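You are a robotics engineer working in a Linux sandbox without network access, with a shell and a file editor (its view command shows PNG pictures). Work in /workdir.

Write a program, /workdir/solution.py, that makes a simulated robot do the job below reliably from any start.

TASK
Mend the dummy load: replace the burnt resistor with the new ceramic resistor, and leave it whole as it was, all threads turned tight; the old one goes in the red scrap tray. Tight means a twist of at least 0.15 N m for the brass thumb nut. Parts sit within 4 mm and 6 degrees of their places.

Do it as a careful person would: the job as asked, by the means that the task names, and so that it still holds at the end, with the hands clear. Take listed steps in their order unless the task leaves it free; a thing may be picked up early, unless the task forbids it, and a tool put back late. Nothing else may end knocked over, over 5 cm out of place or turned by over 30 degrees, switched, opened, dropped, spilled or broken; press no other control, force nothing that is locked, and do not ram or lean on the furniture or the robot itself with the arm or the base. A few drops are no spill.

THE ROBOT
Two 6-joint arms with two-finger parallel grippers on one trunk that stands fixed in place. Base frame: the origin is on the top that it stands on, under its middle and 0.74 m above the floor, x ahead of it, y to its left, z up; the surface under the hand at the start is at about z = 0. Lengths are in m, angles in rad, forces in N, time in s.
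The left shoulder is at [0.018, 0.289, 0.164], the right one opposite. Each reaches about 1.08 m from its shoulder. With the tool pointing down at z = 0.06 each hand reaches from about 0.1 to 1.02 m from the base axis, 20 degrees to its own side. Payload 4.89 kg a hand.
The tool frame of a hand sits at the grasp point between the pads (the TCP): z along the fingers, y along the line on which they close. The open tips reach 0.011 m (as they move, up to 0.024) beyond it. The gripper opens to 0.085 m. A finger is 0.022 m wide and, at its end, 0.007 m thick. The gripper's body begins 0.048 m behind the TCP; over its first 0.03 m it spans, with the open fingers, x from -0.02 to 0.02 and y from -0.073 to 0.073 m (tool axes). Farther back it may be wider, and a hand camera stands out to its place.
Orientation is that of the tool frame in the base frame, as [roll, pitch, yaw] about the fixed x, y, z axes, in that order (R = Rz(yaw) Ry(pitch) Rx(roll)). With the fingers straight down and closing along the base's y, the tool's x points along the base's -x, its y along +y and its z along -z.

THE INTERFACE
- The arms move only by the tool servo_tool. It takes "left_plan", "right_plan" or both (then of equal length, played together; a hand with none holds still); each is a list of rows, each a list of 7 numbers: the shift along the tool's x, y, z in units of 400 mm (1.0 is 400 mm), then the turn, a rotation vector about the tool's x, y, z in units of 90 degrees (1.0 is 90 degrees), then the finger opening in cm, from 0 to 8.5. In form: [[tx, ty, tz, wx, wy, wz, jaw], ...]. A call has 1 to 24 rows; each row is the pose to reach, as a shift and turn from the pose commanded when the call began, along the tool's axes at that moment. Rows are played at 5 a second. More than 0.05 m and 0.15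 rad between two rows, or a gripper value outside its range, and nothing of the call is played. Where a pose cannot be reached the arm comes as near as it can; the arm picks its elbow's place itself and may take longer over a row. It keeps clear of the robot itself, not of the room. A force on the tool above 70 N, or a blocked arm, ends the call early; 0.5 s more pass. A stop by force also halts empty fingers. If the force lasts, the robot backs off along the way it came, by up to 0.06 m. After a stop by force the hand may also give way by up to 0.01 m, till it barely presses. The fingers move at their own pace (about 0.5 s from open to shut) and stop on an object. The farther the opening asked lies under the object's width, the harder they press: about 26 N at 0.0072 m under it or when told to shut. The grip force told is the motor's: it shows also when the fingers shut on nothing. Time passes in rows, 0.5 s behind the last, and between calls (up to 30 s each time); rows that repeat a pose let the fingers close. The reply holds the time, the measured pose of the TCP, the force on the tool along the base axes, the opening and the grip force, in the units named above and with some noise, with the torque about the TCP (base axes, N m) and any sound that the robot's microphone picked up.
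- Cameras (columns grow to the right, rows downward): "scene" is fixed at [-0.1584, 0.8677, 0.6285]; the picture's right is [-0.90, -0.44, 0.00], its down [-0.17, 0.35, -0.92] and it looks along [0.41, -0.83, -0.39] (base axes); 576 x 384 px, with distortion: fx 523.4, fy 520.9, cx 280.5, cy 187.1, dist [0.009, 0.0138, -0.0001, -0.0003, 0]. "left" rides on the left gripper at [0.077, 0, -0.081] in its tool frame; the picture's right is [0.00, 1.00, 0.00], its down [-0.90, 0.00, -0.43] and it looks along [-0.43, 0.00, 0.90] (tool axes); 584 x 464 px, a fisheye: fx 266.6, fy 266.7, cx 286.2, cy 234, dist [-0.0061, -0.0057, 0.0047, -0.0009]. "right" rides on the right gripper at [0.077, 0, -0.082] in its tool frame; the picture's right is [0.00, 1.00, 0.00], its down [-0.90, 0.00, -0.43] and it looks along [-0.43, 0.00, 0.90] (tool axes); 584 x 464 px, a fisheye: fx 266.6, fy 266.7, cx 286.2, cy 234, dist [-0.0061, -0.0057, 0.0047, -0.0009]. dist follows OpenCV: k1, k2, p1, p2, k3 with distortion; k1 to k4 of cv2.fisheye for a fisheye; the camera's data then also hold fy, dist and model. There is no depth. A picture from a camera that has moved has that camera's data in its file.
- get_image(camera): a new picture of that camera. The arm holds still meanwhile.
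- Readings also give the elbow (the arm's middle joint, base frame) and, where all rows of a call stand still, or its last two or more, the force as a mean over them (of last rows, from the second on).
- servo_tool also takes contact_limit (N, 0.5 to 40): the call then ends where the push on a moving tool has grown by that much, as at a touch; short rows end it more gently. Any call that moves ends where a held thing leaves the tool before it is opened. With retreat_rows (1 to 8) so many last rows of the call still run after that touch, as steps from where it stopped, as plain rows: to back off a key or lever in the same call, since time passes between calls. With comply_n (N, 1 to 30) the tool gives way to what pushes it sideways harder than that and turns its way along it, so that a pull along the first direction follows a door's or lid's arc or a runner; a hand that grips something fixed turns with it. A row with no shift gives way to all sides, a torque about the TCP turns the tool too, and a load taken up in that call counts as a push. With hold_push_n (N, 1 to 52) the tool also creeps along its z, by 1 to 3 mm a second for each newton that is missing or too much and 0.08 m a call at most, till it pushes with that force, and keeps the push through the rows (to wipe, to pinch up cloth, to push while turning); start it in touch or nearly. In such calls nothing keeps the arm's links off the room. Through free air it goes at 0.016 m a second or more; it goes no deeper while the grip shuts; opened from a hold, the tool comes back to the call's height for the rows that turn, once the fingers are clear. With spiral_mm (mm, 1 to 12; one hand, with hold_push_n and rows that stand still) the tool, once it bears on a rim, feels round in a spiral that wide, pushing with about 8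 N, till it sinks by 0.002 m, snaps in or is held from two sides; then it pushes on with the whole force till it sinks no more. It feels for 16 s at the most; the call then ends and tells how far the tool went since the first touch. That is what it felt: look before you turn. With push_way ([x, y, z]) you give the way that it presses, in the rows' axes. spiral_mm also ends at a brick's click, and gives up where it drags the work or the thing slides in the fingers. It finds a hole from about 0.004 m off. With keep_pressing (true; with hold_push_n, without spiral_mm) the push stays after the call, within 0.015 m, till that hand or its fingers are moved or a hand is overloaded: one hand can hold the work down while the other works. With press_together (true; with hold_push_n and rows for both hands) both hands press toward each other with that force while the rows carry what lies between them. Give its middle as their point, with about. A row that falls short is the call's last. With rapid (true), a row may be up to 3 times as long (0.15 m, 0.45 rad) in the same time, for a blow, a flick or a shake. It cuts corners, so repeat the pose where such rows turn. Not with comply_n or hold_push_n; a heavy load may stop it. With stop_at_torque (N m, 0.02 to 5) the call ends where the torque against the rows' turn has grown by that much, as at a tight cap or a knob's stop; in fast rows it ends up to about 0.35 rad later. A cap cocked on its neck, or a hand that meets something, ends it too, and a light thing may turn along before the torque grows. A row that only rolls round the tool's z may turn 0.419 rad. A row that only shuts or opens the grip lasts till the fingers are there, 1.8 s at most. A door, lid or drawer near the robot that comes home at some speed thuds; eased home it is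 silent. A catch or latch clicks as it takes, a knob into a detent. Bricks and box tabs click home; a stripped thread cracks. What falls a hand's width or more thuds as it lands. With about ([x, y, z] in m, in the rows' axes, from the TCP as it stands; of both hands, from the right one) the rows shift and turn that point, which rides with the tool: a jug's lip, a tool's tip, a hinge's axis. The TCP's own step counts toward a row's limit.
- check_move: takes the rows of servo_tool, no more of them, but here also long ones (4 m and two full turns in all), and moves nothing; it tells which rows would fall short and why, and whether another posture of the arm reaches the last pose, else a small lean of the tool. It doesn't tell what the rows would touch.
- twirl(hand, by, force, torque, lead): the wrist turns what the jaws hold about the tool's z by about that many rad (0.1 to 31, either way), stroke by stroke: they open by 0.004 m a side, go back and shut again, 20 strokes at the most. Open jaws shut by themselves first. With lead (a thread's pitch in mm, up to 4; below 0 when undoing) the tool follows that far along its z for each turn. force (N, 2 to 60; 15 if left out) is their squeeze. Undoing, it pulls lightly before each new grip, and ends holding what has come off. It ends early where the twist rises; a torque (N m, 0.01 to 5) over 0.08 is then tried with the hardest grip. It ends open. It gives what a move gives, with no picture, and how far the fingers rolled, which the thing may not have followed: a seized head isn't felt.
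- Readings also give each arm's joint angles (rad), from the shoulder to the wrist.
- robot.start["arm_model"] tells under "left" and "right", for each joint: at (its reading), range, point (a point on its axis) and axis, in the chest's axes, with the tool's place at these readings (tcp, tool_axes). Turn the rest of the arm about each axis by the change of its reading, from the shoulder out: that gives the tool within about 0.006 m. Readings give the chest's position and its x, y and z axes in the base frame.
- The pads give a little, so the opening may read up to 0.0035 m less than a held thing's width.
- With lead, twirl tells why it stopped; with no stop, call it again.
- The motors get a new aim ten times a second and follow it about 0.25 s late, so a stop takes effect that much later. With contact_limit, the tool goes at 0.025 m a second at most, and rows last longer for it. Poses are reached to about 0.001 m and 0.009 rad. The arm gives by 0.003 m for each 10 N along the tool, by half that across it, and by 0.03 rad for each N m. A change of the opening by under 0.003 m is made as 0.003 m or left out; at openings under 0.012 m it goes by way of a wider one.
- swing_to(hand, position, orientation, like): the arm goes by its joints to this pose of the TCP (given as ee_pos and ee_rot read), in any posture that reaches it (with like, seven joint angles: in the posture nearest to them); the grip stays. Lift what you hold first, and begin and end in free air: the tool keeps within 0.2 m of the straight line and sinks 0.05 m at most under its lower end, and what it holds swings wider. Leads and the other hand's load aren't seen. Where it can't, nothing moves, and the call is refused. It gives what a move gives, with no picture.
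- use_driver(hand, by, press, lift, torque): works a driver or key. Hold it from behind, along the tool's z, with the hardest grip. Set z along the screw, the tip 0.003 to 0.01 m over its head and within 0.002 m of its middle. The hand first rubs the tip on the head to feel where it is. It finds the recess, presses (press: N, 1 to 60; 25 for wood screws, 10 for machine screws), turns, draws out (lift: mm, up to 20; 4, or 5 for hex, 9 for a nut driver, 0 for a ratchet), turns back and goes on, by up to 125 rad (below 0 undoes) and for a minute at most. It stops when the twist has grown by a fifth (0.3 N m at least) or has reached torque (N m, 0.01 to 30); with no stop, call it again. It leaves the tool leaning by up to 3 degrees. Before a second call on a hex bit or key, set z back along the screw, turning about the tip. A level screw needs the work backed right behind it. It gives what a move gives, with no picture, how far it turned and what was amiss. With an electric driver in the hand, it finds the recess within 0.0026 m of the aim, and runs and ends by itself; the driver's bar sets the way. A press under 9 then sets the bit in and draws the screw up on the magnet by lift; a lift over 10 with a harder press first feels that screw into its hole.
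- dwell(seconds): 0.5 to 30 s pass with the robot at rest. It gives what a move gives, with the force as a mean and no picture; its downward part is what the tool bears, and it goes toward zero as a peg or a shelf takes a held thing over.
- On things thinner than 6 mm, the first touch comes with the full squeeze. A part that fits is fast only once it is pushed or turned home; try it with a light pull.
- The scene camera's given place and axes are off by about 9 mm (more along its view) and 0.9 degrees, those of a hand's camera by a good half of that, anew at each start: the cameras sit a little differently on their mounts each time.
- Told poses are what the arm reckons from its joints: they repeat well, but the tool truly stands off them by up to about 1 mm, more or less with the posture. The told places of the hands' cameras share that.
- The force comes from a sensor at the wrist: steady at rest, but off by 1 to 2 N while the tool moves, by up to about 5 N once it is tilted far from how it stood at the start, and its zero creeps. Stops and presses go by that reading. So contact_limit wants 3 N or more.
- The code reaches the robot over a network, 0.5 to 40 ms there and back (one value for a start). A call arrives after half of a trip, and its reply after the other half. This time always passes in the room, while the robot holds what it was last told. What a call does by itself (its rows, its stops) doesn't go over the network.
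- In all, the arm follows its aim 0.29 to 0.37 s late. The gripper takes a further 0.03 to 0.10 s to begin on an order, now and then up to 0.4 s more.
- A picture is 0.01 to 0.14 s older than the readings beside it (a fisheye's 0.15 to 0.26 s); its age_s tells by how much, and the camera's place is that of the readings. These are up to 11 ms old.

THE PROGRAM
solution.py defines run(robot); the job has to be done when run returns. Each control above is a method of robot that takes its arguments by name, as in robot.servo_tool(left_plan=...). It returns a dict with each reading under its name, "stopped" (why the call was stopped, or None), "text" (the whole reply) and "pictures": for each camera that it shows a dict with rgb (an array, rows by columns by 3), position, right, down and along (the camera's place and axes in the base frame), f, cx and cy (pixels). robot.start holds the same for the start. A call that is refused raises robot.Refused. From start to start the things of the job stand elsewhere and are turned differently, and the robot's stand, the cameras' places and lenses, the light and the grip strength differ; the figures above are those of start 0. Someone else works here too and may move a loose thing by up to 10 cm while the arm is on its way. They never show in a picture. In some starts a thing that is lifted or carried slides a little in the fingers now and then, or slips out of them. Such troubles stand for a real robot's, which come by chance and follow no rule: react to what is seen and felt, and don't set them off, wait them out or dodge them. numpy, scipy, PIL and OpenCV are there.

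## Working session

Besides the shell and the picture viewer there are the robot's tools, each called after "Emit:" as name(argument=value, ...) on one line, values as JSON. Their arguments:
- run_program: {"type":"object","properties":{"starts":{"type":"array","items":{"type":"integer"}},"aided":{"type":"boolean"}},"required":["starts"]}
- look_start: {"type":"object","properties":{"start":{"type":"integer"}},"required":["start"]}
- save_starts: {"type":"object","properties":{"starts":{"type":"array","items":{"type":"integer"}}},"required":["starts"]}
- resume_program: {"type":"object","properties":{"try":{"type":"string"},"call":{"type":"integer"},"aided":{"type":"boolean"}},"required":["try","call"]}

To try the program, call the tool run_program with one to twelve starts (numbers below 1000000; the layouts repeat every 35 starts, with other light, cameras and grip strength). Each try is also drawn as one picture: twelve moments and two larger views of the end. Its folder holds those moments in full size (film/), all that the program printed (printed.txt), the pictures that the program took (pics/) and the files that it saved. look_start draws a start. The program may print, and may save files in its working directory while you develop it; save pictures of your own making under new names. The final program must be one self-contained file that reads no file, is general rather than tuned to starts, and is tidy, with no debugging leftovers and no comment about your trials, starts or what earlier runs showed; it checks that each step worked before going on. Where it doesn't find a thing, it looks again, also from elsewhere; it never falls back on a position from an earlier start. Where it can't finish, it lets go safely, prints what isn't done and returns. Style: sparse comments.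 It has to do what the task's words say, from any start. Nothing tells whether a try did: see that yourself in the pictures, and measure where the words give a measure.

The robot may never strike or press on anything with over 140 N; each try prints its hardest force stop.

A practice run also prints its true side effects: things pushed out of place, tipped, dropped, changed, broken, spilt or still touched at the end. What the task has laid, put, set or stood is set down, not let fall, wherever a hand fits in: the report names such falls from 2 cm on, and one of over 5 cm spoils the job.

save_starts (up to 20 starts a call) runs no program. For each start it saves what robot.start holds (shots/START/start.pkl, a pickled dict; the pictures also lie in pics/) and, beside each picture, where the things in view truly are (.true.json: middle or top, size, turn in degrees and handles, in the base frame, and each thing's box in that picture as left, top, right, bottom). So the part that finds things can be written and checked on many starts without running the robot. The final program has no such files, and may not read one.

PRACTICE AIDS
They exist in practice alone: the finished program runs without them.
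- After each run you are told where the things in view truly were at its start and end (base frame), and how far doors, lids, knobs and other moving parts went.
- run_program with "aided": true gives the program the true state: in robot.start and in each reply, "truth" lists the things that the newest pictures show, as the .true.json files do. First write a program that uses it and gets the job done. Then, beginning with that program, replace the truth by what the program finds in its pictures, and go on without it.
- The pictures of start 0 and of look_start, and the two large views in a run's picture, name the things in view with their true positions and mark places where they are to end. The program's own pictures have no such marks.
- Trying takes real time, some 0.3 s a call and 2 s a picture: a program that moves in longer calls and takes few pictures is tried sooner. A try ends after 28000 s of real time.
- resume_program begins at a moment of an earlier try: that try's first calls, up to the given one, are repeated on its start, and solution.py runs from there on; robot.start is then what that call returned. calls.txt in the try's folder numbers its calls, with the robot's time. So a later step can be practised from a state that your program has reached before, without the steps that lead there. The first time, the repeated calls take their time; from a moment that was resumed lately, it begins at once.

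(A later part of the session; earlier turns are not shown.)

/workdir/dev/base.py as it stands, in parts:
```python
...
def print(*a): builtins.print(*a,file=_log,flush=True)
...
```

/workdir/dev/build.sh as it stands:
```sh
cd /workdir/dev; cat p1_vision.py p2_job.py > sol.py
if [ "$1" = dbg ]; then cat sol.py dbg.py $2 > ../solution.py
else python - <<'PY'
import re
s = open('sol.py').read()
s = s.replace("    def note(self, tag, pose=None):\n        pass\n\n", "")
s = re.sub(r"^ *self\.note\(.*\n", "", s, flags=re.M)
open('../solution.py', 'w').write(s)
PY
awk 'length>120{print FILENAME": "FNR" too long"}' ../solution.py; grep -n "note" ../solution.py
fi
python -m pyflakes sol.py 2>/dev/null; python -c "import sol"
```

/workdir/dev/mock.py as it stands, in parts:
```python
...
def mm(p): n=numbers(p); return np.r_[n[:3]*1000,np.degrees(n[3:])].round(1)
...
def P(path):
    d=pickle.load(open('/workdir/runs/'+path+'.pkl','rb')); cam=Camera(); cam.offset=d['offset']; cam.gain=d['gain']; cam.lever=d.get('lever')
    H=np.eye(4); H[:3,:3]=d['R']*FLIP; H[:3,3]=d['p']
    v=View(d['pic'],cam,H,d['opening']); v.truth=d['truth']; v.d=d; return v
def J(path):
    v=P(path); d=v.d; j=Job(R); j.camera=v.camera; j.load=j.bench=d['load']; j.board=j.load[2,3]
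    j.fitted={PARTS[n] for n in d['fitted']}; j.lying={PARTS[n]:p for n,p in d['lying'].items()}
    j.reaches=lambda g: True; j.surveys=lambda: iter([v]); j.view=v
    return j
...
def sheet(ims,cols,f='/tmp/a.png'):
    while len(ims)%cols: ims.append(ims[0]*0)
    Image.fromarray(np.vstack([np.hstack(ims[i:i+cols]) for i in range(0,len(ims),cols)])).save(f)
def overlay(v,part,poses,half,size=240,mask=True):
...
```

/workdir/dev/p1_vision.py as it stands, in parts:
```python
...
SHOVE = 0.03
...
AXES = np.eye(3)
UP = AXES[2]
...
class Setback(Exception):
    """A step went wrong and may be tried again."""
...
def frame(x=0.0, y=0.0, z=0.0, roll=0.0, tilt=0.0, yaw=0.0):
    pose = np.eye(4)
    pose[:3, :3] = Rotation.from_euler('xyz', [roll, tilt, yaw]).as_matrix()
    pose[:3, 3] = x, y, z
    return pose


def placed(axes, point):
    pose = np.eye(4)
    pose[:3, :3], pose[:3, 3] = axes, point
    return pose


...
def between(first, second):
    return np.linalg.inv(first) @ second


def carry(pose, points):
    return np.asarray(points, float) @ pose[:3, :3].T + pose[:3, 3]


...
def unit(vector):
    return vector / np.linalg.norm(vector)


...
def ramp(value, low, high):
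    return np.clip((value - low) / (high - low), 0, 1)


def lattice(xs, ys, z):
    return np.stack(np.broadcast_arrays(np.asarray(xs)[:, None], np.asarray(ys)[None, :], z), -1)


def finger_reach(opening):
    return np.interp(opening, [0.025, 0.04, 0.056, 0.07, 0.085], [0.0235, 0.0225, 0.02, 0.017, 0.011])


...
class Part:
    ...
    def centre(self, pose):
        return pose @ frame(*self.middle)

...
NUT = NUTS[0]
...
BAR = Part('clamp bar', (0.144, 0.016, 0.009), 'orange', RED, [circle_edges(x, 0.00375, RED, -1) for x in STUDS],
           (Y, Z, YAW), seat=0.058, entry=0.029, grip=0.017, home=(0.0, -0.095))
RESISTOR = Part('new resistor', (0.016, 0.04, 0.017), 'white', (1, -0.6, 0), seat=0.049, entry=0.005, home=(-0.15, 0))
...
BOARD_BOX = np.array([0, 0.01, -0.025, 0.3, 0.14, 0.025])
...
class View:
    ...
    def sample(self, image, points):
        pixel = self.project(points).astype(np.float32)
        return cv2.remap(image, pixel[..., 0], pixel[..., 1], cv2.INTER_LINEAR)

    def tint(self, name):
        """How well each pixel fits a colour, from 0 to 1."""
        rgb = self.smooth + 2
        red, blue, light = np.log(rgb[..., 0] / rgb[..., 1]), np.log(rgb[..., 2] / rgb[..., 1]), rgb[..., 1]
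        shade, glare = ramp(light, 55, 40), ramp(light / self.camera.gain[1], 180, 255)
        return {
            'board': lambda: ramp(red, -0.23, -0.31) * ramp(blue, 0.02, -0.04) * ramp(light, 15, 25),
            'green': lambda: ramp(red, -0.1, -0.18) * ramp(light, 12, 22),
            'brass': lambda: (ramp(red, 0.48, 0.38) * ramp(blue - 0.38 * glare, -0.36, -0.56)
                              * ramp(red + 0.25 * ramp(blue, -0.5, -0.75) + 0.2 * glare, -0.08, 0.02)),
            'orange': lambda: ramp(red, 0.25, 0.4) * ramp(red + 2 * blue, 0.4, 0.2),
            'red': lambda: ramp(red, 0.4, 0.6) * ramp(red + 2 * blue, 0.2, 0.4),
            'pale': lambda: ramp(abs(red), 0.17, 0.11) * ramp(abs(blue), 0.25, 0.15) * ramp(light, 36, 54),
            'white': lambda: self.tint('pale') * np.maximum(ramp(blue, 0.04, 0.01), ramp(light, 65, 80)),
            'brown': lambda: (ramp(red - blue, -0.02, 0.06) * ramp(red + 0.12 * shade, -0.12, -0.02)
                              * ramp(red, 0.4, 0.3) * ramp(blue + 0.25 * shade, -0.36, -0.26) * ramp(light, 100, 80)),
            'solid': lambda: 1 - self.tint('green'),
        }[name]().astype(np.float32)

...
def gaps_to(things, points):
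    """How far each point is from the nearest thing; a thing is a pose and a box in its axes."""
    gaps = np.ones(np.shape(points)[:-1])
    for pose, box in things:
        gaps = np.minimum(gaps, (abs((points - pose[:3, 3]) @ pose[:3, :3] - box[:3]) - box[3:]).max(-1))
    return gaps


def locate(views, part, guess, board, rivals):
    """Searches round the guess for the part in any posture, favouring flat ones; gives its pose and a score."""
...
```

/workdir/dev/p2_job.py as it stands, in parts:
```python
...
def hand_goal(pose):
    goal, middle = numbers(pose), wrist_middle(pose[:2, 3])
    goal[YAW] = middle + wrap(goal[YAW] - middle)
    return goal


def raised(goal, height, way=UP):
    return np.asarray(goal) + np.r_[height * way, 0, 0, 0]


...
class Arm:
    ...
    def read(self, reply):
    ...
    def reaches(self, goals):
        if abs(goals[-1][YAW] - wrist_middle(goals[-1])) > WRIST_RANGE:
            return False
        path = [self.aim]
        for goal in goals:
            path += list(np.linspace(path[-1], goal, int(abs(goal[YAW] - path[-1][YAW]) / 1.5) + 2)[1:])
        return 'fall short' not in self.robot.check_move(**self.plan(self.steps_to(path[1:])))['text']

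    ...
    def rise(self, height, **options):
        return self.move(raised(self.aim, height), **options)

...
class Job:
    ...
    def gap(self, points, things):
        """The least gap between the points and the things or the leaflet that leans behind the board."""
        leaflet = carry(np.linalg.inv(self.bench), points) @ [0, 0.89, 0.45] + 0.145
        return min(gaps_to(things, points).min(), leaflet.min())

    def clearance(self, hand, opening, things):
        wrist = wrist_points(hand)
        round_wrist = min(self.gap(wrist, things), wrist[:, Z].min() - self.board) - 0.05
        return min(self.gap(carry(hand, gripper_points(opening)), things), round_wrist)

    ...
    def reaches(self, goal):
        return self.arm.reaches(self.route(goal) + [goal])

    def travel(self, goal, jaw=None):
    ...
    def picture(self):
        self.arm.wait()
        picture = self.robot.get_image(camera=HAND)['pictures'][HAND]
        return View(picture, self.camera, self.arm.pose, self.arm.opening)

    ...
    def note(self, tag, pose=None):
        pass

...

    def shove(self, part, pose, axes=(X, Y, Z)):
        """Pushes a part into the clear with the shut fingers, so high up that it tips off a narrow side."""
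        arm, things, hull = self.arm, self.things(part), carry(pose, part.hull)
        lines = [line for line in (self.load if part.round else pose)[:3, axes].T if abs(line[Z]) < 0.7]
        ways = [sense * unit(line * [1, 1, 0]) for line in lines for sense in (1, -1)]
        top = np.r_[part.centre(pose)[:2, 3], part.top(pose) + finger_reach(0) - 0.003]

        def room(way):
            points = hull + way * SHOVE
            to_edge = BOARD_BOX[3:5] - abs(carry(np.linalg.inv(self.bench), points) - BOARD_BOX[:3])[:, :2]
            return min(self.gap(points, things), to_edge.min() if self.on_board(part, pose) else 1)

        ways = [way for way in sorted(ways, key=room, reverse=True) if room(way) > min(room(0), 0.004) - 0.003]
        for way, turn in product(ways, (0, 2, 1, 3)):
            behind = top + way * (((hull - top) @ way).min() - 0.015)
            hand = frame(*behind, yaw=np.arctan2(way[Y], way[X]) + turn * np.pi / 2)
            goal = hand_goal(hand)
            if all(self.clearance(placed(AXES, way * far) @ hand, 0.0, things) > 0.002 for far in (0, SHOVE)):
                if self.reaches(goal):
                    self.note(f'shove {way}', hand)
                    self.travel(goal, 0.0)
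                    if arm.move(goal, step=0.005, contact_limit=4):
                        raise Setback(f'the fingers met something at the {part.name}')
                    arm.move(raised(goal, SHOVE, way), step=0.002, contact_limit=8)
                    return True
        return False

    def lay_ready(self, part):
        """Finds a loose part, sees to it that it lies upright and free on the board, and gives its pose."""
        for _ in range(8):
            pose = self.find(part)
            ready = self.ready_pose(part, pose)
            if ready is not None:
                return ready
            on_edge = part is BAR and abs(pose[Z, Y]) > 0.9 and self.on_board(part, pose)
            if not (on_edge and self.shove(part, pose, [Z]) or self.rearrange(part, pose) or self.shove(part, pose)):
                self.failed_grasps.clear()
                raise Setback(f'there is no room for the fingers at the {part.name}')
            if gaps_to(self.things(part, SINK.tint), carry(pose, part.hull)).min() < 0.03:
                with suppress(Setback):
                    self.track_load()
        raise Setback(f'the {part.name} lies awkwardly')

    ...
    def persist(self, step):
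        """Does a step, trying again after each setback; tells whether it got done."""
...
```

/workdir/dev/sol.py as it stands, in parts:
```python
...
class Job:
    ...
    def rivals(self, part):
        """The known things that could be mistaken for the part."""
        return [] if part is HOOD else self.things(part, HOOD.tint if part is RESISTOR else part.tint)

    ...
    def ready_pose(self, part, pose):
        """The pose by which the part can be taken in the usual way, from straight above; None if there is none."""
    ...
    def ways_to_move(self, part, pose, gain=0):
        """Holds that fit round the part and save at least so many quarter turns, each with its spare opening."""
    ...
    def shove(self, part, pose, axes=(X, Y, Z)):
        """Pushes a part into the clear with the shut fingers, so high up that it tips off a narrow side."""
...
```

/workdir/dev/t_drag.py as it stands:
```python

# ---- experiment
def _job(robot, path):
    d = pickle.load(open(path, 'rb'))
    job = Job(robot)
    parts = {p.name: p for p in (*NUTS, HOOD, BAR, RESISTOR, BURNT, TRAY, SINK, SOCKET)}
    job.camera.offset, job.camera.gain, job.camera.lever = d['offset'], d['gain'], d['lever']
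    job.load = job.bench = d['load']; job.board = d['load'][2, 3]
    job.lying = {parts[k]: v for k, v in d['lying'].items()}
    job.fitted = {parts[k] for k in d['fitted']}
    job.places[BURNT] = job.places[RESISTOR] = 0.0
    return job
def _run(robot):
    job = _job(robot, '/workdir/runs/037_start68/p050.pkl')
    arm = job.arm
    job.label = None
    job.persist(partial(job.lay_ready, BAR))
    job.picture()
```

```bash
cd /workdir/dev; cat > t_shove.py <<'EOF'
from mock import *
j=J('037_start68/p050')
class A:
    aim=np.zeros(6); opening=0.0
    def move(s,*a,**k): return False
j.arm=A(); j.travel=lambda *a:None
j.note=lambda tag,pose=None: print('   ',tag[:5], mm(between(j.load,pose)))
L=j.load
cases=[('bar along sink',BAR,frame(0,-0.048-0.010,0.009)),('bar along sink, front',BAR,frame(0.02,0.048+0.012,0.009)),('bar on edge home',BAR,frame(0,-.095,0.008,roll=np.pi/2)),
('bar in gap',BAR,frame(0,-.145,-0.001)),('nut at wall',NUT,frame(0,-0.048-0.0125,0.014)),('nut side at wall',NUT,frame(0,-0.048-0.001,0.0123,roll=-np.pi/2)),('res at wall',RESISTOR,frame(0,-0.048-0.009,0.017,yaw=np.pi/2)),
('res at corner',RESISTOR,frame(0.094,0.034,0.017))]
for name,part,p in cases:
    j.lying={k:v for k,v in j.lying.items() if k not in (BAR,NUT)}
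    pose=L@p
    t=time.time(); r=j.ready_pose(part,pose) is not None; w=any(j.ways_to_move(part,pose))
    print(name,'ready',r,'ways',w); print('   ->',j.shove(part,pose), round(time.time()-t,1))
EOF
python t_shove.py
```

```text
bar along sink ready False ways False
   -> False 0.4
bar along sink, front ready False ways False
   -> False 0.3
bar on edge home ready False ways True
    shove [ 87.  -90.5  36.5   0.    0.  180. ]
   -> True 0.1
bar in gap ready False ways False
    shove [  87.  -145.    19.5    0.     0.   180. ]
   -> True 0.4
nut at wall ready False ways True
    shove [-27.3 -60.5  34.5   0.    0.    0. ]
   -> True 0.2
nut side at wall ready False ways True
   -> False 0.7
res at wall ready False ways True
   -> False 0.2
res at corner ready False ways False
   -> False 2.2
```

```bash
cd /workdir/dev; python - <<'EOF'
s=open('p2_job.py').read()
old=s[s.index("        for way, turn in product(ways, (0, 2, 1, 3)):"):s.index("            goal = hand_goal(hand)\n            if all(self.clearance(placed(AXES, way * far)")]
new='''        for aside, way, turn in product((0, 0.006, -0.006, 0.012, -0.012), ways, (1, 3, 0, 2)):
            behind = top + way * (((hull - top) @ way).min() - 0.015) + aside * np.cross(UP, way)
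            hand = frame(*behind, yaw=np.arctan2(way[Y], way[X]) + turn * np.pi / 2)
'''
s=s.replace(old,new)
open('p2_job.py','w').write(s)
EOF
sh build.sh dbg; python t_shove.py
```

```text
bar along sink ready False ways False
    shove [ 87.  -64.   29.5   0.    0.  -90. ]
   -> True 0.3
bar along sink, front ready False ways False
    shove [107.   66.   29.5   0.    0.  180. ]
   -> True 0.3
bar on edge home ready False ways True
    shove [ 87.  -90.5  36.5   0.    0.  -90. ]
   -> True 0.1
bar in gap ready False ways False
    shove [  87.  -145.    19.5    0.     0.   -90. ]
   -> True 0.3
nut at wall ready False ways True
    shove [-27.3 -60.5  34.5   0.    0.    0. ]
   -> True 0.2
nut side at wall ready False ways True
    shove [ 27.3 -60.   45.1   0.    0.  180. ]
   -> True 0.7
res at wall ready False ways True
    shove [ 35.  -63.   37.5   0.    0.  -90. ]
   -> True 0.2
res at corner ready False ways False
   -> False 2.0
```

```bash
cd /workdir/dev; python - <<'EOF'
s=open('p2_job.py').read()
i=s.index("    def shove(self"); j=s.index("    def lay_ready(")
s=s[:i]+'''    def ways_to_shove(self, part, pose, axes):
        """Along each of the part's level axes the way that leads more into the clear; the best first."""
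        things, hull = self.things(part), carry(pose, part.hull)

        def room(way):
            points = hull + way * SHOVE
            to_edge = BOARD_BOX[3:5] - abs(carry(np.linalg.inv(self.bench), points) - BOARD_BOX[:3])[:, :2]
            return np.minimum(gaps_to(things, points), np.minimum(to_edge.min(1), SHOVE)).mean()

        lines = [unit(line * [1, 1, 0]) for line in (self.load if part.round else pose)[:3, axes].T if abs(line[Z]) < 0.7]
        ways = sorted((max(line, -line, key=room) for line in lines), key=room, reverse=True)
        return [way for way in ways if self.gap(hull + way * SHOVE, things) > min(self.gap(hull, things), 0.006) - 0.006]

    def shove(self, part, pose, axes=(X, Y, Z)):
        """Pushes a part into the clear with the shut fingers, so high up that it tips off a narrow side."""
        arm, things = self.arm, self.things(part)
        top = np.r_[part.centre(pose)[:2, 3], part.top(pose) + finger_reach(0) - 0.003]
        for way in self.ways_to_shove(part, pose, axes):
            behind = top + way * (((carry(pose, part.hull) - top) @ way).min() - 0.015)
            for aside, turn in product((0, 0.006, -0.006, 0.012, -0.012), (1, 3, 0, 2)):
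                hand = frame(*behind, yaw=np.arctan2(way[Y], way[X])) @ frame(y=aside, yaw=turn * np.pi / 2)
                goal, path = hand_goal(hand), (hand, placed(AXES, way * SHOVE) @ hand)
                if all(self.clearance(place, 0.0, things) > 0.002 for place in path) and self.reaches(goal):
                    self.note(f'shove {way}', hand)
                    self.travel(goal, 0.0)
                    if arm.move(goal, step=0.005, contact_limit=4):
                        raise Setback(f'the fingers met something at the {part.name}')
                    arm.move(raised(goal, SHOVE, way), step=0.002, contact_limit=6)
                    return True
        return False

'''+s[j:]
s=s.replace('''        lines = [unit(line * [1, 1, 0]) for line in (self.load if part.round else pose)[:3, axes].T if abs(line[Z]) < 0.7]
        ways = sorted((max(line, -line, key=room) for line in lines), key=room, reverse=True)
        return [way for way in ways if self.gap(hull + way * SHOVE, things) > min(self.gap(hull, things), 0.006) - 0.006]
''','''        lines = (self.load if part.round else pose)[:3, axes].T
        lines = [unit(line * [1, 1, 0]) for line in lines if abs(line[Z]) < 0.7]
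        ways = sorted((max(line, -line, key=room) for line in lines), key=room, reverse=True)
        least = min(self.gap(hull, things) - 0.006, 0)
        return [way for way in ways if self.gap(hull + way * SHOVE, things) > least]
''')
open('p2_job.py','w').write(s)
s=open('t_drag.py').read()
i=s.index("    job.label = None")
s=s[:i]+'''    job.label = None
    goal = hand_goal(frame(0.4011, 0.0412, 0.0463, yaw=np.pi / 2))
    job.travel(goal, 0.0); arm.move(goal, step=0.005, contact_limit=4)
    arm.move(raised(goal, 0.02, -AXES[X]), step=0.002, contact_limit=6)
    arm.rise(-0.008, step=0.002)
    arm.move(raised(arm.aim, 0.029, -AXES[X]), step=0.002, contact_limit=4)
    arm.rise(0.08)
    job.lying[BAR] = frame(0.338, 0.04, 0.019, yaw=np.pi / 2)
    job.persist(partial(job.lay_ready, BAR))
    job.picture()
'''
open('t_drag.py','w').write(s)
EOF
sh build.sh dbg t_drag.py; python t_shove.py
```

```text
bar along sink ready False ways False
    shove [-87.  -64.   29.5   0.    0.   90. ]
   -> True 0.4
bar along sink, front ready False ways False
    shove [107.   66.   29.5   0.    0.  180. ]
   -> True 0.3
bar on edge home ready False ways True
    shove [-87.  -90.5  36.5   0.    0.   90. ]
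   -> True 0.1
bar in gap ready False ways False
    shove [  87.  -145.    19.5    0.     0.   -90. ]
   -> True 0.4
nut at wall ready False ways True
    shove [-27.3 -60.5  34.5   0.    0.    0. ]
   -> True 0.3
nut side at wall ready False ways True
    shove [-27.3 -60.   45.1   0.    0.    0. ]
   -> True 0.9
res at wall ready False ways True
    shove [-35.  -63.   37.5   0.    0.   90. ]
   -> True 0.2
res at corner ready False ways False
   -> False 2.1
```

Emit:
resume_program(try="037_start68", call=357, aided=true)

```text
start 68: the program ran to its end; ended at 537 s after 31 calls; force stops 0; side effects: none; picture: runs/041_start68/film.png
truly, at the start (base frame, m): ceramic resistor middle [0.365, 0.152, 0.019], turned 41.0 degrees; grey vented hood middle [0.28, 0.08, 0.057], turned -90.0 degrees; brass thumb nut middle [0.28, 0.144, 0.079], turned -90.0 degrees; brass thumb nut middle [0.28, 0.016, 0.079], turned -90.0 degrees; red scrap tray top [0.205, -0.135, 0.014], turned -90.0 degrees; dummy load leaflet middle [0.541, 0.036, 0.133], turned -88.0 degrees; duster middle [0.252, 0.551, 0.018], its own corners [[0.182, 0.526, 0.001], [0.13, 0.578, 0.007], [0.4, 0.556, 0.001], [0.278, 0.436, 0.001]], 28% lying open; finned heat sink middle [0.28, 0.071, 0.049], turned -90.0 degrees
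truly, at the end (base frame, m): ceramic resistor middle [0.28, 0.117, 0.051], turned -90.0 degrees; ceramic resistor middle [0.28, 0.08, 0.051], turned -90.0 degrees; ceramic resistor middle [0.28, 0.042, 0.051], turned -90.0 degrees; orange clamp bar middle [0.369, 0.04, 0.015], turned -89.0 degrees; grey vented hood middle [0.279, 0.264, 0.025], turned -150.0 degrees; brass thumb nut middle [0.176, 0.144, 0.017], turned -91.0 degrees; brass thumb nut middle [0.177, 0.017, 0.017], turned -89.0 degrees; burnt resistor middle [0.206, -0.135, 0.023], turned -180.0 degrees; red scrap tray top [0.205, -0.135, 0.014], turned -90.0 degrees; finned heat sink middle [0.279, 0.071, 0.049], turned -90.0 degrees; green job board middle [0.27, 0.08, 0.012], turned -90.0 degrees; dummy load leaflet middle [0.541, 0.036, 0.133], turned -88.0 degrees; red scrap tray middle [0.205, -0.135, 0.022], turned -90.0 degrees
```

```bash
cd /workdir; grep -E "^(NOTE|EXC|END|Trace)" runs/041_start68/log.txt | cut -c1-150 | head -50; grep -o "('orange cl[^)]*)" runs/041_start68/log.txt | uniq
```

```text
NOTE STEP lay_ready clamp bar t=513 call=6 pic=0 
NOTE located clamp bar 0.70 t=535 call=28 pic=5 [368.7  41.2   8.6 180.    0.   90.9]
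NOTE posture t=535 call=28 pic=5 [368.9  40.6  18.8   0.    0.   90.8]
END 537.4 31 cpu 5.320447353
('orange cl', [0.369, 0.04, 0.015], -89.0, 0)
```

```bash
cd /workdir/dev; python - <<'EOF'
s=open('t_drag.py').read()
s=s.replace('''    arm.rise(-0.008, step=0.002)
    arm.move(raised(arm.aim, 0.029, -AXES[X]), step=0.002, contact_limit=4)
''','''    arm.move(raised(arm.aim, 0.012, AXES[X]))
    arm.rise(-0.009, step=0.002)
    arm.move(raised(arm.aim, 0.041, -AXES[X]), step=0.002, contact_limit=4)
''')
open('t_drag.py','w').write(s)
EOF
sh build.sh dbg t_drag.py
```

```text
(no output)
```

Emit:
resume_program(try="037_start68", call=357, aided=true)

```text
start 68: the program ran to its end; ended at 594 s after 74 calls; force stops 0; side effects: none; picture: runs/042_start68/film.png
truly, at the start (base frame, m): ceramic resistor middle [0.365, 0.152, 0.019], turned 41.0 degrees; grey vented hood middle [0.28, 0.08, 0.057], turned -90.0 degrees; brass thumb nut middle [0.28, 0.144, 0.079], turned -90.0 degrees; brass thumb nut middle [0.28, 0.016, 0.079], turned -90.0 degrees; red scrap tray top [0.205, -0.135, 0.014], turned -90.0 degrees; dummy load leaflet middle [0.541, 0.036, 0.133], turned -88.0 degrees; duster middle [0.252, 0.551, 0.018], its own corners [[0.182, 0.526, 0.001], [0.13, 0.578, 0.007], [0.4, 0.556, 0.001], [0.278, 0.436, 0.001]], 28% lying open; finned heat sink middle [0.28, 0.071, 0.049], turned -90.0 degrees
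truly, at the end (base frame, m): ceramic resistor middle [0.28, 0.118, 0.051], turned -90.0 degrees; ceramic resistor middle [0.28, 0.08, 0.051], turned -90.0 degrees; ceramic resistor middle [0.28, 0.042, 0.051], turned -90.0 degrees; orange clamp bar middle [0.376, 0.08, 0.015], turned -90.0 degrees; grey vented hood middle [0.279, 0.264, 0.025], turned -150.0 degrees; brass thumb nut middle [0.176, 0.144, 0.017], turned -91.0 degrees; brass thumb nut middle [0.177, 0.017, 0.017], turned -89.0 degrees; burnt resistor middle [0.206, -0.135, 0.023], turned -180.0 degrees; red scrap tray top [0.205, -0.135, 0.014], turned -90.0 degrees; finned heat sink middle [0.279, 0.071, 0.049], turned -90.0 degrees; green job board middle [0.27, 0.08, 0.012], turned -90.0 degrees; dummy load leaflet middle [0.541, 0.036, 0.133], turned -88.0 degrees; red scrap tray middle [0.205, -0.135, 0.022], turned -90.0 degrees; duster middle [0.252, 0.551, 0.018], its own corners [[0.182, 0.526, 0.001], [0.13, 0.578, 0.007], [0.4, 0.556, 0.001], [0.278, 0.436, 0.001]], 28% lying open
```

```bash
cd /workdir; grep -E "^(NOTE|EXC|END|Trace)" runs/042_start68/log.txt | cut -c1-150 | head -50; grep -o "('orange cl[^)]*)" runs/042_start68/log.txt | uniq
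```

```text
NOTE STEP lay_ready clamp bar t=518 call=8 pic=0 
NOTE located clamp bar 0.48 t=540 call=29 pic=5 [337.6  40.4   8.4 180.    0.  -89.1]
NOTE posture t=540 call=29 pic=5 [338.3  40.3  18.8   0.    0.   90.3]
NOTE rearrange spare 0.012 width 0.016 t=546 call=36 pic=6 [338.7 -23.7  35.8   0.    0.   90.3]
NOTE   to t=546 call=36 pic=6 [375.6  15.6  35.8   0.    0.   89.9]
NOTE set -0.5 t=565 call=45 pic=6 
NOTE located clamp bar 0.73 t=591 call=71 pic=12 [376.   80.3   9.1 180.    0.   90.1]
NOTE posture t=591 call=71 pic=12 [376.1  79.4  18.8   0.    0.   90.1]
END 594.0 74 cpu 11.943043204
('orange cl', [0.338, 0.04, 0.015], -90.0, 0)
('orange cl', [0.376, 0.08, 0.015], -90.0, 0)
```

```bash
cd /workdir/dev; python - <<'EOF'
s=open('t_drag.py').read()
s=s.replace('''    arm.move(raised(arm.aim, 0.012, AXES[X]))
    arm.rise(-0.009, step=0.002)
''','''    arm.rise(0.01)
    arm.move(np.r_[0.3687, 0.04 - 0.072 - 0.016, arm.aim[2:]]); arm.rise(-0.019, step=0.003)
    arm.move(raised(arm.aim, 0.042, AXES[Y]), step=0.002, contact_limit=4)
    arm.rise(0.019); arm.move(np.r_[0.393, 0.077, arm.aim[2:]]); arm.rise(-0.019, step=0.003)
''').replace("frame(0.338, 0.04,","frame(0.338, 0.077,")
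open('t_drag.py','w').write(s)
EOF
sh build.sh dbg t_drag.py
```

```text
(no output)
```

Emit:
resume_program(try="037_start68", call=357, aided=true)

```text
start 68: the program ran to its end; ended at 2760 s after 1653 calls; force stops 0; side effects: none; picture: runs/043_start68/film.png
truly, at the start (base frame, m): ceramic resistor middle [0.365, 0.152, 0.019], turned 41.0 degrees; grey vented hood middle [0.28, 0.08, 0.057], turned -90.0 degrees; brass thumb nut middle [0.28, 0.144, 0.079], turned -90.0 degrees; brass thumb nut middle [0.28, 0.016, 0.079], turned -90.0 degrees; red scrap tray top [0.205, -0.135, 0.014], turned -90.0 degrees; dummy load leaflet middle [0.541, 0.036, 0.133], turned -88.0 degrees; duster middle [0.252, 0.551, 0.018], its own corners [[0.182, 0.526, 0.001], [0.13, 0.578, 0.007], [0.4, 0.556, 0.001], [0.278, 0.436, 0.001]], 28% lying open; finned heat sink middle [0.28, 0.071, 0.049], turned -90.0 degrees
truly, at the end (base frame, m): ceramic resistor middle [0.28, 0.118, 0.051], turned -90.0 degrees; ceramic resistor middle [0.28, 0.08, 0.051], turned -90.0 degrees; ceramic resistor middle [0.28, 0.042, 0.051], turned -90.0 degrees; orange clamp bar middle [0.338, 0.077, 0.015], turned -90.0 degrees; grey vented hood middle [0.279, 0.264, 0.025], turned -150.0 degrees; brass thumb nut middle [0.176, 0.144, 0.017], turned -91.0 degrees; brass thumb nut middle [0.177, 0.017, 0.017], turned -89.0 degrees; burnt resistor middle [0.206, -0.135, 0.023], turned -180.0 degrees; red scrap tray top [0.205, -0.135, 0.014], turned -90.0 degrees; finned heat sink middle [0.279, 0.071, 0.049], turned -90.0 degrees; green job board middle [0.27, 0.08, 0.012], turned -90.0 degrees; dummy load leaflet middle [0.541, 0.036, 0.133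], turned -88.0 degrees; red scrap tray middle [0.205, -0.135, 0.022], turned -90.0 degrees; duster middle [0.252, 0.551, 0.018], its own corners [[0.182, 0.526, 0.001], [0.13, 0.578, 0.007], [0.4, 0.556, 0.001], [0.278, 0.436, 0.001]], 28% lying open
Setback: the clamp bar lies awkwardly.
Setback: the clamp bar lies awkwardly.
Setback: the clamp bar lies awkwardly.
Setback: the clamp bar lies awkwardly.
Setback: the clamp bar lies awkwardly.
Setback: the clamp bar lies awkwardly.
Setback: the clamp bar lies awkwardly.
```

```bash
cd /workdir; grep -E "^(NOTE|EXC|END|Trace)" runs/043_start68/log.txt | cut -c1-150 | head -50; grep -o "('orange cl[^)]*)" runs/043_start68/log.txt | uniq
```

```text
NOTE STEP lay_ready clamp bar t=529 call=14 pic=0 
NOTE located clamp bar 0.66 t=551 call=35 pic=5 [339.   78.7  21.3 -37.3  -0.2 -89.8]
NOTE posture t=551 call=35 pic=5 [339.   78.7  22.1  37.3   0.2  90.2]
NOTE shove [ 0. -1.  0.] t=551 call=36 pic=5 [342.  165.7  47.8   0.    0.    0.2]
NOTE located clamp bar 0.67 t=591 call=64 pic=11 [333.6  78.3  14.2 143.2  -0.1 -89.6]
NOTE posture t=591 call=64 pic=11 [339.   78.4  21.9  36.8   0.1  90.4]
NOTE shove [ 0.01 -1.    0.  ] t=591 call=65 pic=11 [341.6 165.4  47.3   0.    0.    0.4]
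NOTE located clamp bar 0.61 t=630 call=93 pic=17 [339.2  77.5  22.3  42.6   1.   90.2]
NOTE posture t=630 call=93 pic=17 [339.2  77.5  23.1  42.6   1.   90.2]
NOTE shove [ 0. -1.  0.] t=630 call=94 pic=17 [341.9 164.6  50.2   0.    0.    0.2]
NOTE located clamp bar 0.66 t=670 call=122 pic=23 [338.7  78.   21.2  33.8   0.4  90.2]
NOTE posture t=670 call=122 pic=23 [338.7  78.   22.3  33.8   0.4  90.2]
NOTE shove [ 0. -1.  0.] t=670 call=123 pic=23 [341.9 165.1  47.8   0.    0.    0.2]
NOTE located clamp bar 0.64 t=709 call=151 pic=29 [339.   77.2  21.9  39.    0.1  90.3]
NOTE posture t=709 call=151 pic=29 [339.   77.2  21.9  39.    0.1  90.3]
NOTE shove [ 0.01 -1.    0.  ] t=709 call=152 pic=29 [341.7 164.2  47.6   0.    0.    0.3]
NOTE located clamp bar 0.66 t=748 call=180 pic=35 [333.3  78.7  14.7 142.6  -0.5 -89.7]
NOTE posture t=748 call=180 pic=35 [338.8  78.8  22.4  37.4   0.5  90.3]
NOTE shove [ 0. -1.  0.] t=748 call=181 pic=35 [341.7 165.9  48.4   0.    0.    0.3]
NOTE located clamp bar 0.66 t=788 call=209 pic=41 [339.   77.6  21.4 -37.2  -0.2 -89.8]
NOTE posture t=788 call=209 pic=41 [339.   77.6  22.   37.2   0.2  90.2]
NOTE shove [ 0. -1.  0.] t=788 call=210 pic=41 [341.9 164.6  47.6   0.    0.    0.2]
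NOTE located clamp bar 0.66 t=828 call=238 pic=47 [338.6  78.5  21.5 -34.3   0.2 -89.6]
NOTE posture t=828 call=238 pic=47 [338.6  78.5  22.   34.3  -0.2  90.4]
NOTE shove [ 0.01 -1.   -0.  ] t=828 call=239 pic=47 [341.4 165.6  47.3   0.    0.    0.4]
EXC Setback the clamp bar lies awkwardly
NOTE located clamp bar 0.64 t=870 call=269 pic=53 [339.3  74.2  21.6 -38.7   0.8 -89.4]
NOTE posture t=870 call=269 pic=53 [339.3  74.2  22.8  38.7  -0.8  90.6]
NOTE shove [ 0.01 -1.   -0.  ] t=870 call=270 pic=53 [341.6 161.3  49.3   0.    0.    0.6]
NOTE located clamp bar 0.64 t=910 call=298 pic=59 [333.6  77.4  14.2 142.    0.6 -89.4]
NOTE posture t=910 call=298 pic=59 [339.1  77.4  22.6  38.   -0.6  90.6]
NOTE shove [ 0.01 -1.   -0.  ] t=910 call=299 pic=59 [341.5 164.6  48.8   0.    0.    0.6]
NOTE located clamp bar 0.65 t=950 call=327 pic=65 [ 333.2   77.4   14.5 -142.1    0.1   90.4]
NOTE posture t=950 call=327 pic=65 [338.8  77.5  22.   37.9   0.1  90.4]
NOTE shove [ 0.01 -1.    0.  ] t=950 call=328 pic=65 [341.4 164.5  47.6   0.    0.    0.4]
NOTE located clamp bar 0.63 t=989 call=356 pic=71 [ 333.7   77.9   13.9 -143.6   -0.5   90.5]
NOTE posture t=989 call=356 pic=71 [339.   77.9  22.4  36.4  -0.5  90.5]
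NOTE shove [ 0.01 -1.   -0.  ] t=989 call=357 pic=71 [341.5 165.   48.3   0.    0.    0.5]
NOTE located clamp bar 0.66 t=1029 call=385 pic=77 [338.8  77.1  21.2  35.5   1.2  90. ]
NOTE posture t=1029 call=385 pic=77 [338.8  77.1  23.3  35.5   1.2  90. ]
NOTE shove [ 0. -1.  0.] t=1029 call=386 pic=77 [342.1 164.2  49.9   0.    0.    0. ]
NOTE located clamp bar 0.64 t=1069 call=414 pic=83 [333.3  77.5  15.4 140.8   0.2 -89.4]
NOTE posture t=1069 call=414 pic=83 [339.   77.5  22.   39.2  -0.2  90.6]
NOTE shove [ 0.01 -1.   -0.  ] t=1069 call=415 pic=83 [341.3 164.6  47.8   0.    0.    0.6]
NOTE located clamp bar 0.64 t=1108 call=443 pic=89 [ 333.3   78.    15.  -141.7    0.1   90.4]
NOTE posture t=1108 call=443 pic=89 [338.9  78.   22.   38.3   0.1  90.4]
NOTE shove [ 0.01 -1.    0.  ] t=1108 call=444 pic=89 [341.6 165.1  47.6   0.    0.    0.4]
NOTE located clamp bar 0.63 t=1148 call=472 pic=95 [333.6  77.5  14.  143.8   0.7 -89.5]
NOTE posture t=1148 call=472 pic=95 [338.9  77.5  22.7  36.2  -0.7  90.5]
NOTE shove [ 0.01 -1.   -0.  ] t=1148 call=473 pic=95 [341.5 164.6  48.9   0.    0.    0.5]
('orange cl', [0.338, 0.077, 0.015], -90.0, 0)
```

```bash
cd /workdir/dev; cat > t_v.py <<'EOF'
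from mock import *
vs=[P('043_start68/p%03d'%k) for k in (2,3,4,5)]
j=J('043_start68/p005')
pose,score=locate(vs,BAR,frame(.338,.077,.019,yaw=np.pi/2),j.board,j.rivals(BAR)); print(mm(pose),score)
true=frame(.338,.077,.0188,yaw=np.pi/2)
sheet([overlay(v,BAR,[true,pose],0.085,400,mask=m) for m in (False,True) for v in vs],4)
EOF
python t_v.py
```

```text
[ 333.6   78.1   13.6 -145.3    0.4   90.2] 0.6640350109206361
```

View /tmp/a.png

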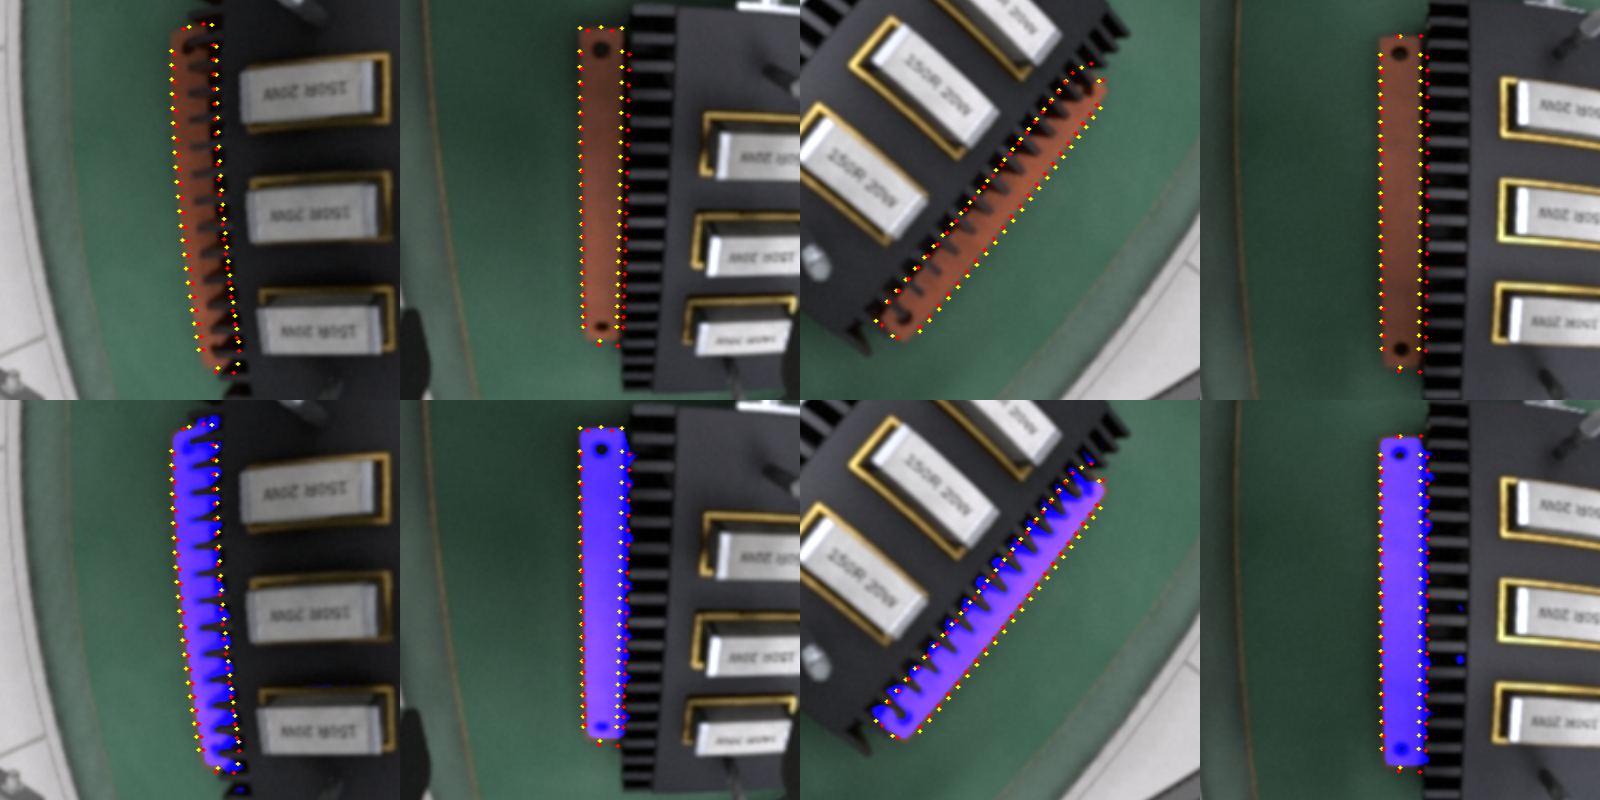

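```bash
cd /workdir/dev; cat > t_v2.py <<'EOF'
from mock import *
for k in (3,5):
    v=P('043_start68/p%03d'%k)
    pts=lattice(np.arange(.322,.352,.0015),[.077],.0188)
    print(v.sample(v.smooth,pts)[:,0].round().T); print(v.sample(v.tint('orange'),pts)[:,0].round(1))
EOF
python t_v2.py; cat loc2.py
```

```text
[[ 21.  22.  22.  20.  27.  63.  89.  95. 100. 105. 107. 109. 112. 113. 111.  95.  63.  43.  41.  43.]
 [ 21.  22.  21.  14.  14.  36.  54.  57.  60.  63.  64.  65.  67.  68.  68.  63.  56.  56.  59.  62.]
 [ 22.  23.  22.  13.   8.  28.  42.  44.  46.  50.  51.  52.  53.  53.  54.  50.  45.  46.  50.  52.]]
[0.  0.  0.  0.4 1.  1.  1.  1.  1.  1.  1.  1.  1.  1.  1.  0.8 0.  0.  0.  0. ]
[[ 20.  21.  21.  18.  16.  44.  89. 104. 105. 106. 105. 105. 105. 107. 106.  97.  65.  36.  32.  33.]
 [ 19.  20.  20.  16.   8.  24.  55.  64.  64.  65.  63.  62.  63.  63.  63.  61.  48.  43.  46.  49.]
 [ 20.  21.  21.  15.   5.  17.  44.  52.  51.  52.  51.  50.  49.  50.  49.  48.  37.  33.  37.  40.]]
[0.  0.  0.  0.  1.  1.  1.  1.  1.  1.  1.  1.  1.  1.  1.  1.  0.2 0.  0.  0. ]
from ds import *
def job(i):
    d = D[i]; part = PARTS[d['name']]; o = d['o']
    views = [P(p) for p in d['pics']]
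    if len(views) < 3: return None
    rng = np.random.default_rng(i); t = time.time()
    L = views[0].d['load']; board=L[2,3]
    things = [(L @ frame(x, 0, 0.049), RESISTOR.box) for x in POCKETS] if part is RESISTOR else []
    pose, s = locate(views, part, frame(*np.array(o['centre']) + rng.normal(size=3) * 0.007), board, things)
    label=None
    if part is RESISTOR:
        k=int(re.search(r'STEP burnt.*pic=(\d+)',open('/workdir/runs/'+d['run']+'/log.txt').read())[1]); v=P(d['run']+'/p%03d'%k)
        label=sorted((imprint(v,v.d["load"]@frame(x,0,.049)) for x in POCKETS),key=np.max)[1]
    tw=part.twins(pose); ev=[evidence(views,part,q,board,label) for q in tw]; pose=tw[int(np.argmax(ev))]
    c = carry(pose, part.box[:3])
    return pose, s, f"{i} {d['name'][:9]} s={s:.2f} err {((c - o['centre']) * 1000).round(1)} tilt {np.degrees(lean(pose)):.0f}/{o['tilt']} ev {np.array(ev)} {time.time() - t:.1f}s"
if __name__ == '__main__':
    import sys, multiprocessing
    cv2.setNumThreads(1)
    idx = [i for i, d in enumerate(D) if re.search(sys.argv[1], d['name'])]
    idx.sort(key=lambda i:D[i]['name'].split()[-1][:3]+(D[i]['name'] if 'res' in D[i]['name'] else ''))
    with multiprocessing.Pool(2) as pool:
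        for i, r in zip(idx, pool.map(job, idx)):
            if r: print(r[2])
```

```bash
cd /workdir/dev; cat ds.py | head -21; python loc2.py clamp > /tmp/before.txt 2>&1; python - <<'EOF'
s=open('p1_vision.py').read()
s=s.replace("""'orange': lambda: ramp(red, 0.25, 0.4) * ramp(red + 2 * blue, 0.4, 0.2),""","""'orange': lambda: ramp(red, 0.25, 0.4) * ramp(red + 2 * blue, 0.4, 0.2) * ramp(rgb[..., 0], 28, 42),""")
open('p1_vision.py','w').write(s)
EOF
sh build.sh dbg t_drag.py; python t_v.py; python loc2.py clamp > /tmp/after.txt 2>&1; paste <(cut -d' ' -f1,4- /tmp/before.txt | sed 's/ ev .*//') <(cut -d' ' -f4- /tmp/after.txt| sed 's/ ev .*//') | head -40
```

```text
from vt import *
import glob,ast,re
D=[]
for f in sorted(glob.glob('/workdir/runs/024_start*/log.txt')):
    for l in open(f):
        if l.startswith('NOTE DROP'):
            name,fr,tilted,a,b,o=ast.literal_eval(l[10:])
            D.append(dict(run=f.split('/')[3],name=name,f=fr,tilted=tilted,pics=[f"{f.split('/')[3]}/p{k:03d}" for k in range(a,b+1)],o=o))
def crop(v,c,half,size=150):
    px=v.project(np.array(c)); d=np.linalg.norm(v.eye-c); z=size/(2*half/d*266)
    M=np.array([[z,0,size/2-z*px[0]],[0,z,size/2-z*px[1]]]); return cv2.warpAffine(np.clip(v.rgb*1.25,0,255).astype(np.uint8),M,(size,size),flags=cv2.INTER_CUBIC)
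def label(im,t): cv2.putText(im,t,(2,11),0,0.4,(255,255,0),1,cv2.LINE_AA); return im
if __name__=='__main__':
    import sys
    ims=[]
    for i,d in enumerate(D):
        if re.search(sys.argv[1],d['name']) and d['pics']:
            o=d['o']; half=0.03 if 'nut' in d['name'] else 0.04 if 'resis' in d['name'] else 0.11
            for k in map(int,sys.argv[2]):
                ims.append(label(crop(P(d['pics'][min(k,len(d['pics'])-1)]),o['centre'],half,int(sys.argv[4])),f"{i} {'T' if d['tilted'] else ''} t{o['tilt']} z{o['centre'][2]*1000:.0f}"))
    sheet(ims,int(sys.argv[3]))
[340.5  73.8  21.1 -48.1   0.3 -89.5] 0.6678215077728593
3 s=0.61 err [-0.9 -0.3  0.7] tilt 0/0	s=0.66 err [-0.6 -0.5  0.3] tilt 0/0
9 s=0.70 err [-0.7 -0.1  0.7] tilt 0/180	s=0.61 err [-0.7 -0.1  0.2] tilt 0/180
15 s=0.76 err [-0.   0.4 -1. ] tilt 0/0	s=0.73 err [-0.1  0.4 -0.7] tilt 0/0
21 s=0.77 err [-0.6  0.8 -0.4] tilt 0/0	s=0.69 err [-0.5  0.8  0.1] tilt 0/0
27 s=0.72 err [0.4 0.6 0. ] tilt 90/90	s=0.63 err [ 0.5  1.1 -0.2] tilt 90/90
37 s=0.64 err [-0.3 -1.  -0.3] tilt 0/180	s=0.72 err [-0.3 -0.4 -0.2] tilt 0/180
41 s=0.70 err [-0.1  0.2  0.1] tilt 0/180	s=0.57 err [-0.1  0.3  0. ] tilt 0/180
46 s=0.69 err [0.3 0.6 1.8] tilt 42/0	s=0.62 err [-0.5  0.9  0.3] tilt 0/0
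53 s=0.63 err [-1.6 -3.   1.1] tilt 0/0	s=0.62 err [-1.3 -1.  -0.2] tilt 0/0
59 s=0.68 err [ 0.3  1.6 -0.5] tilt 25/156	s=0.78 err [-0.   1.7  0.2] tilt 26/156
```

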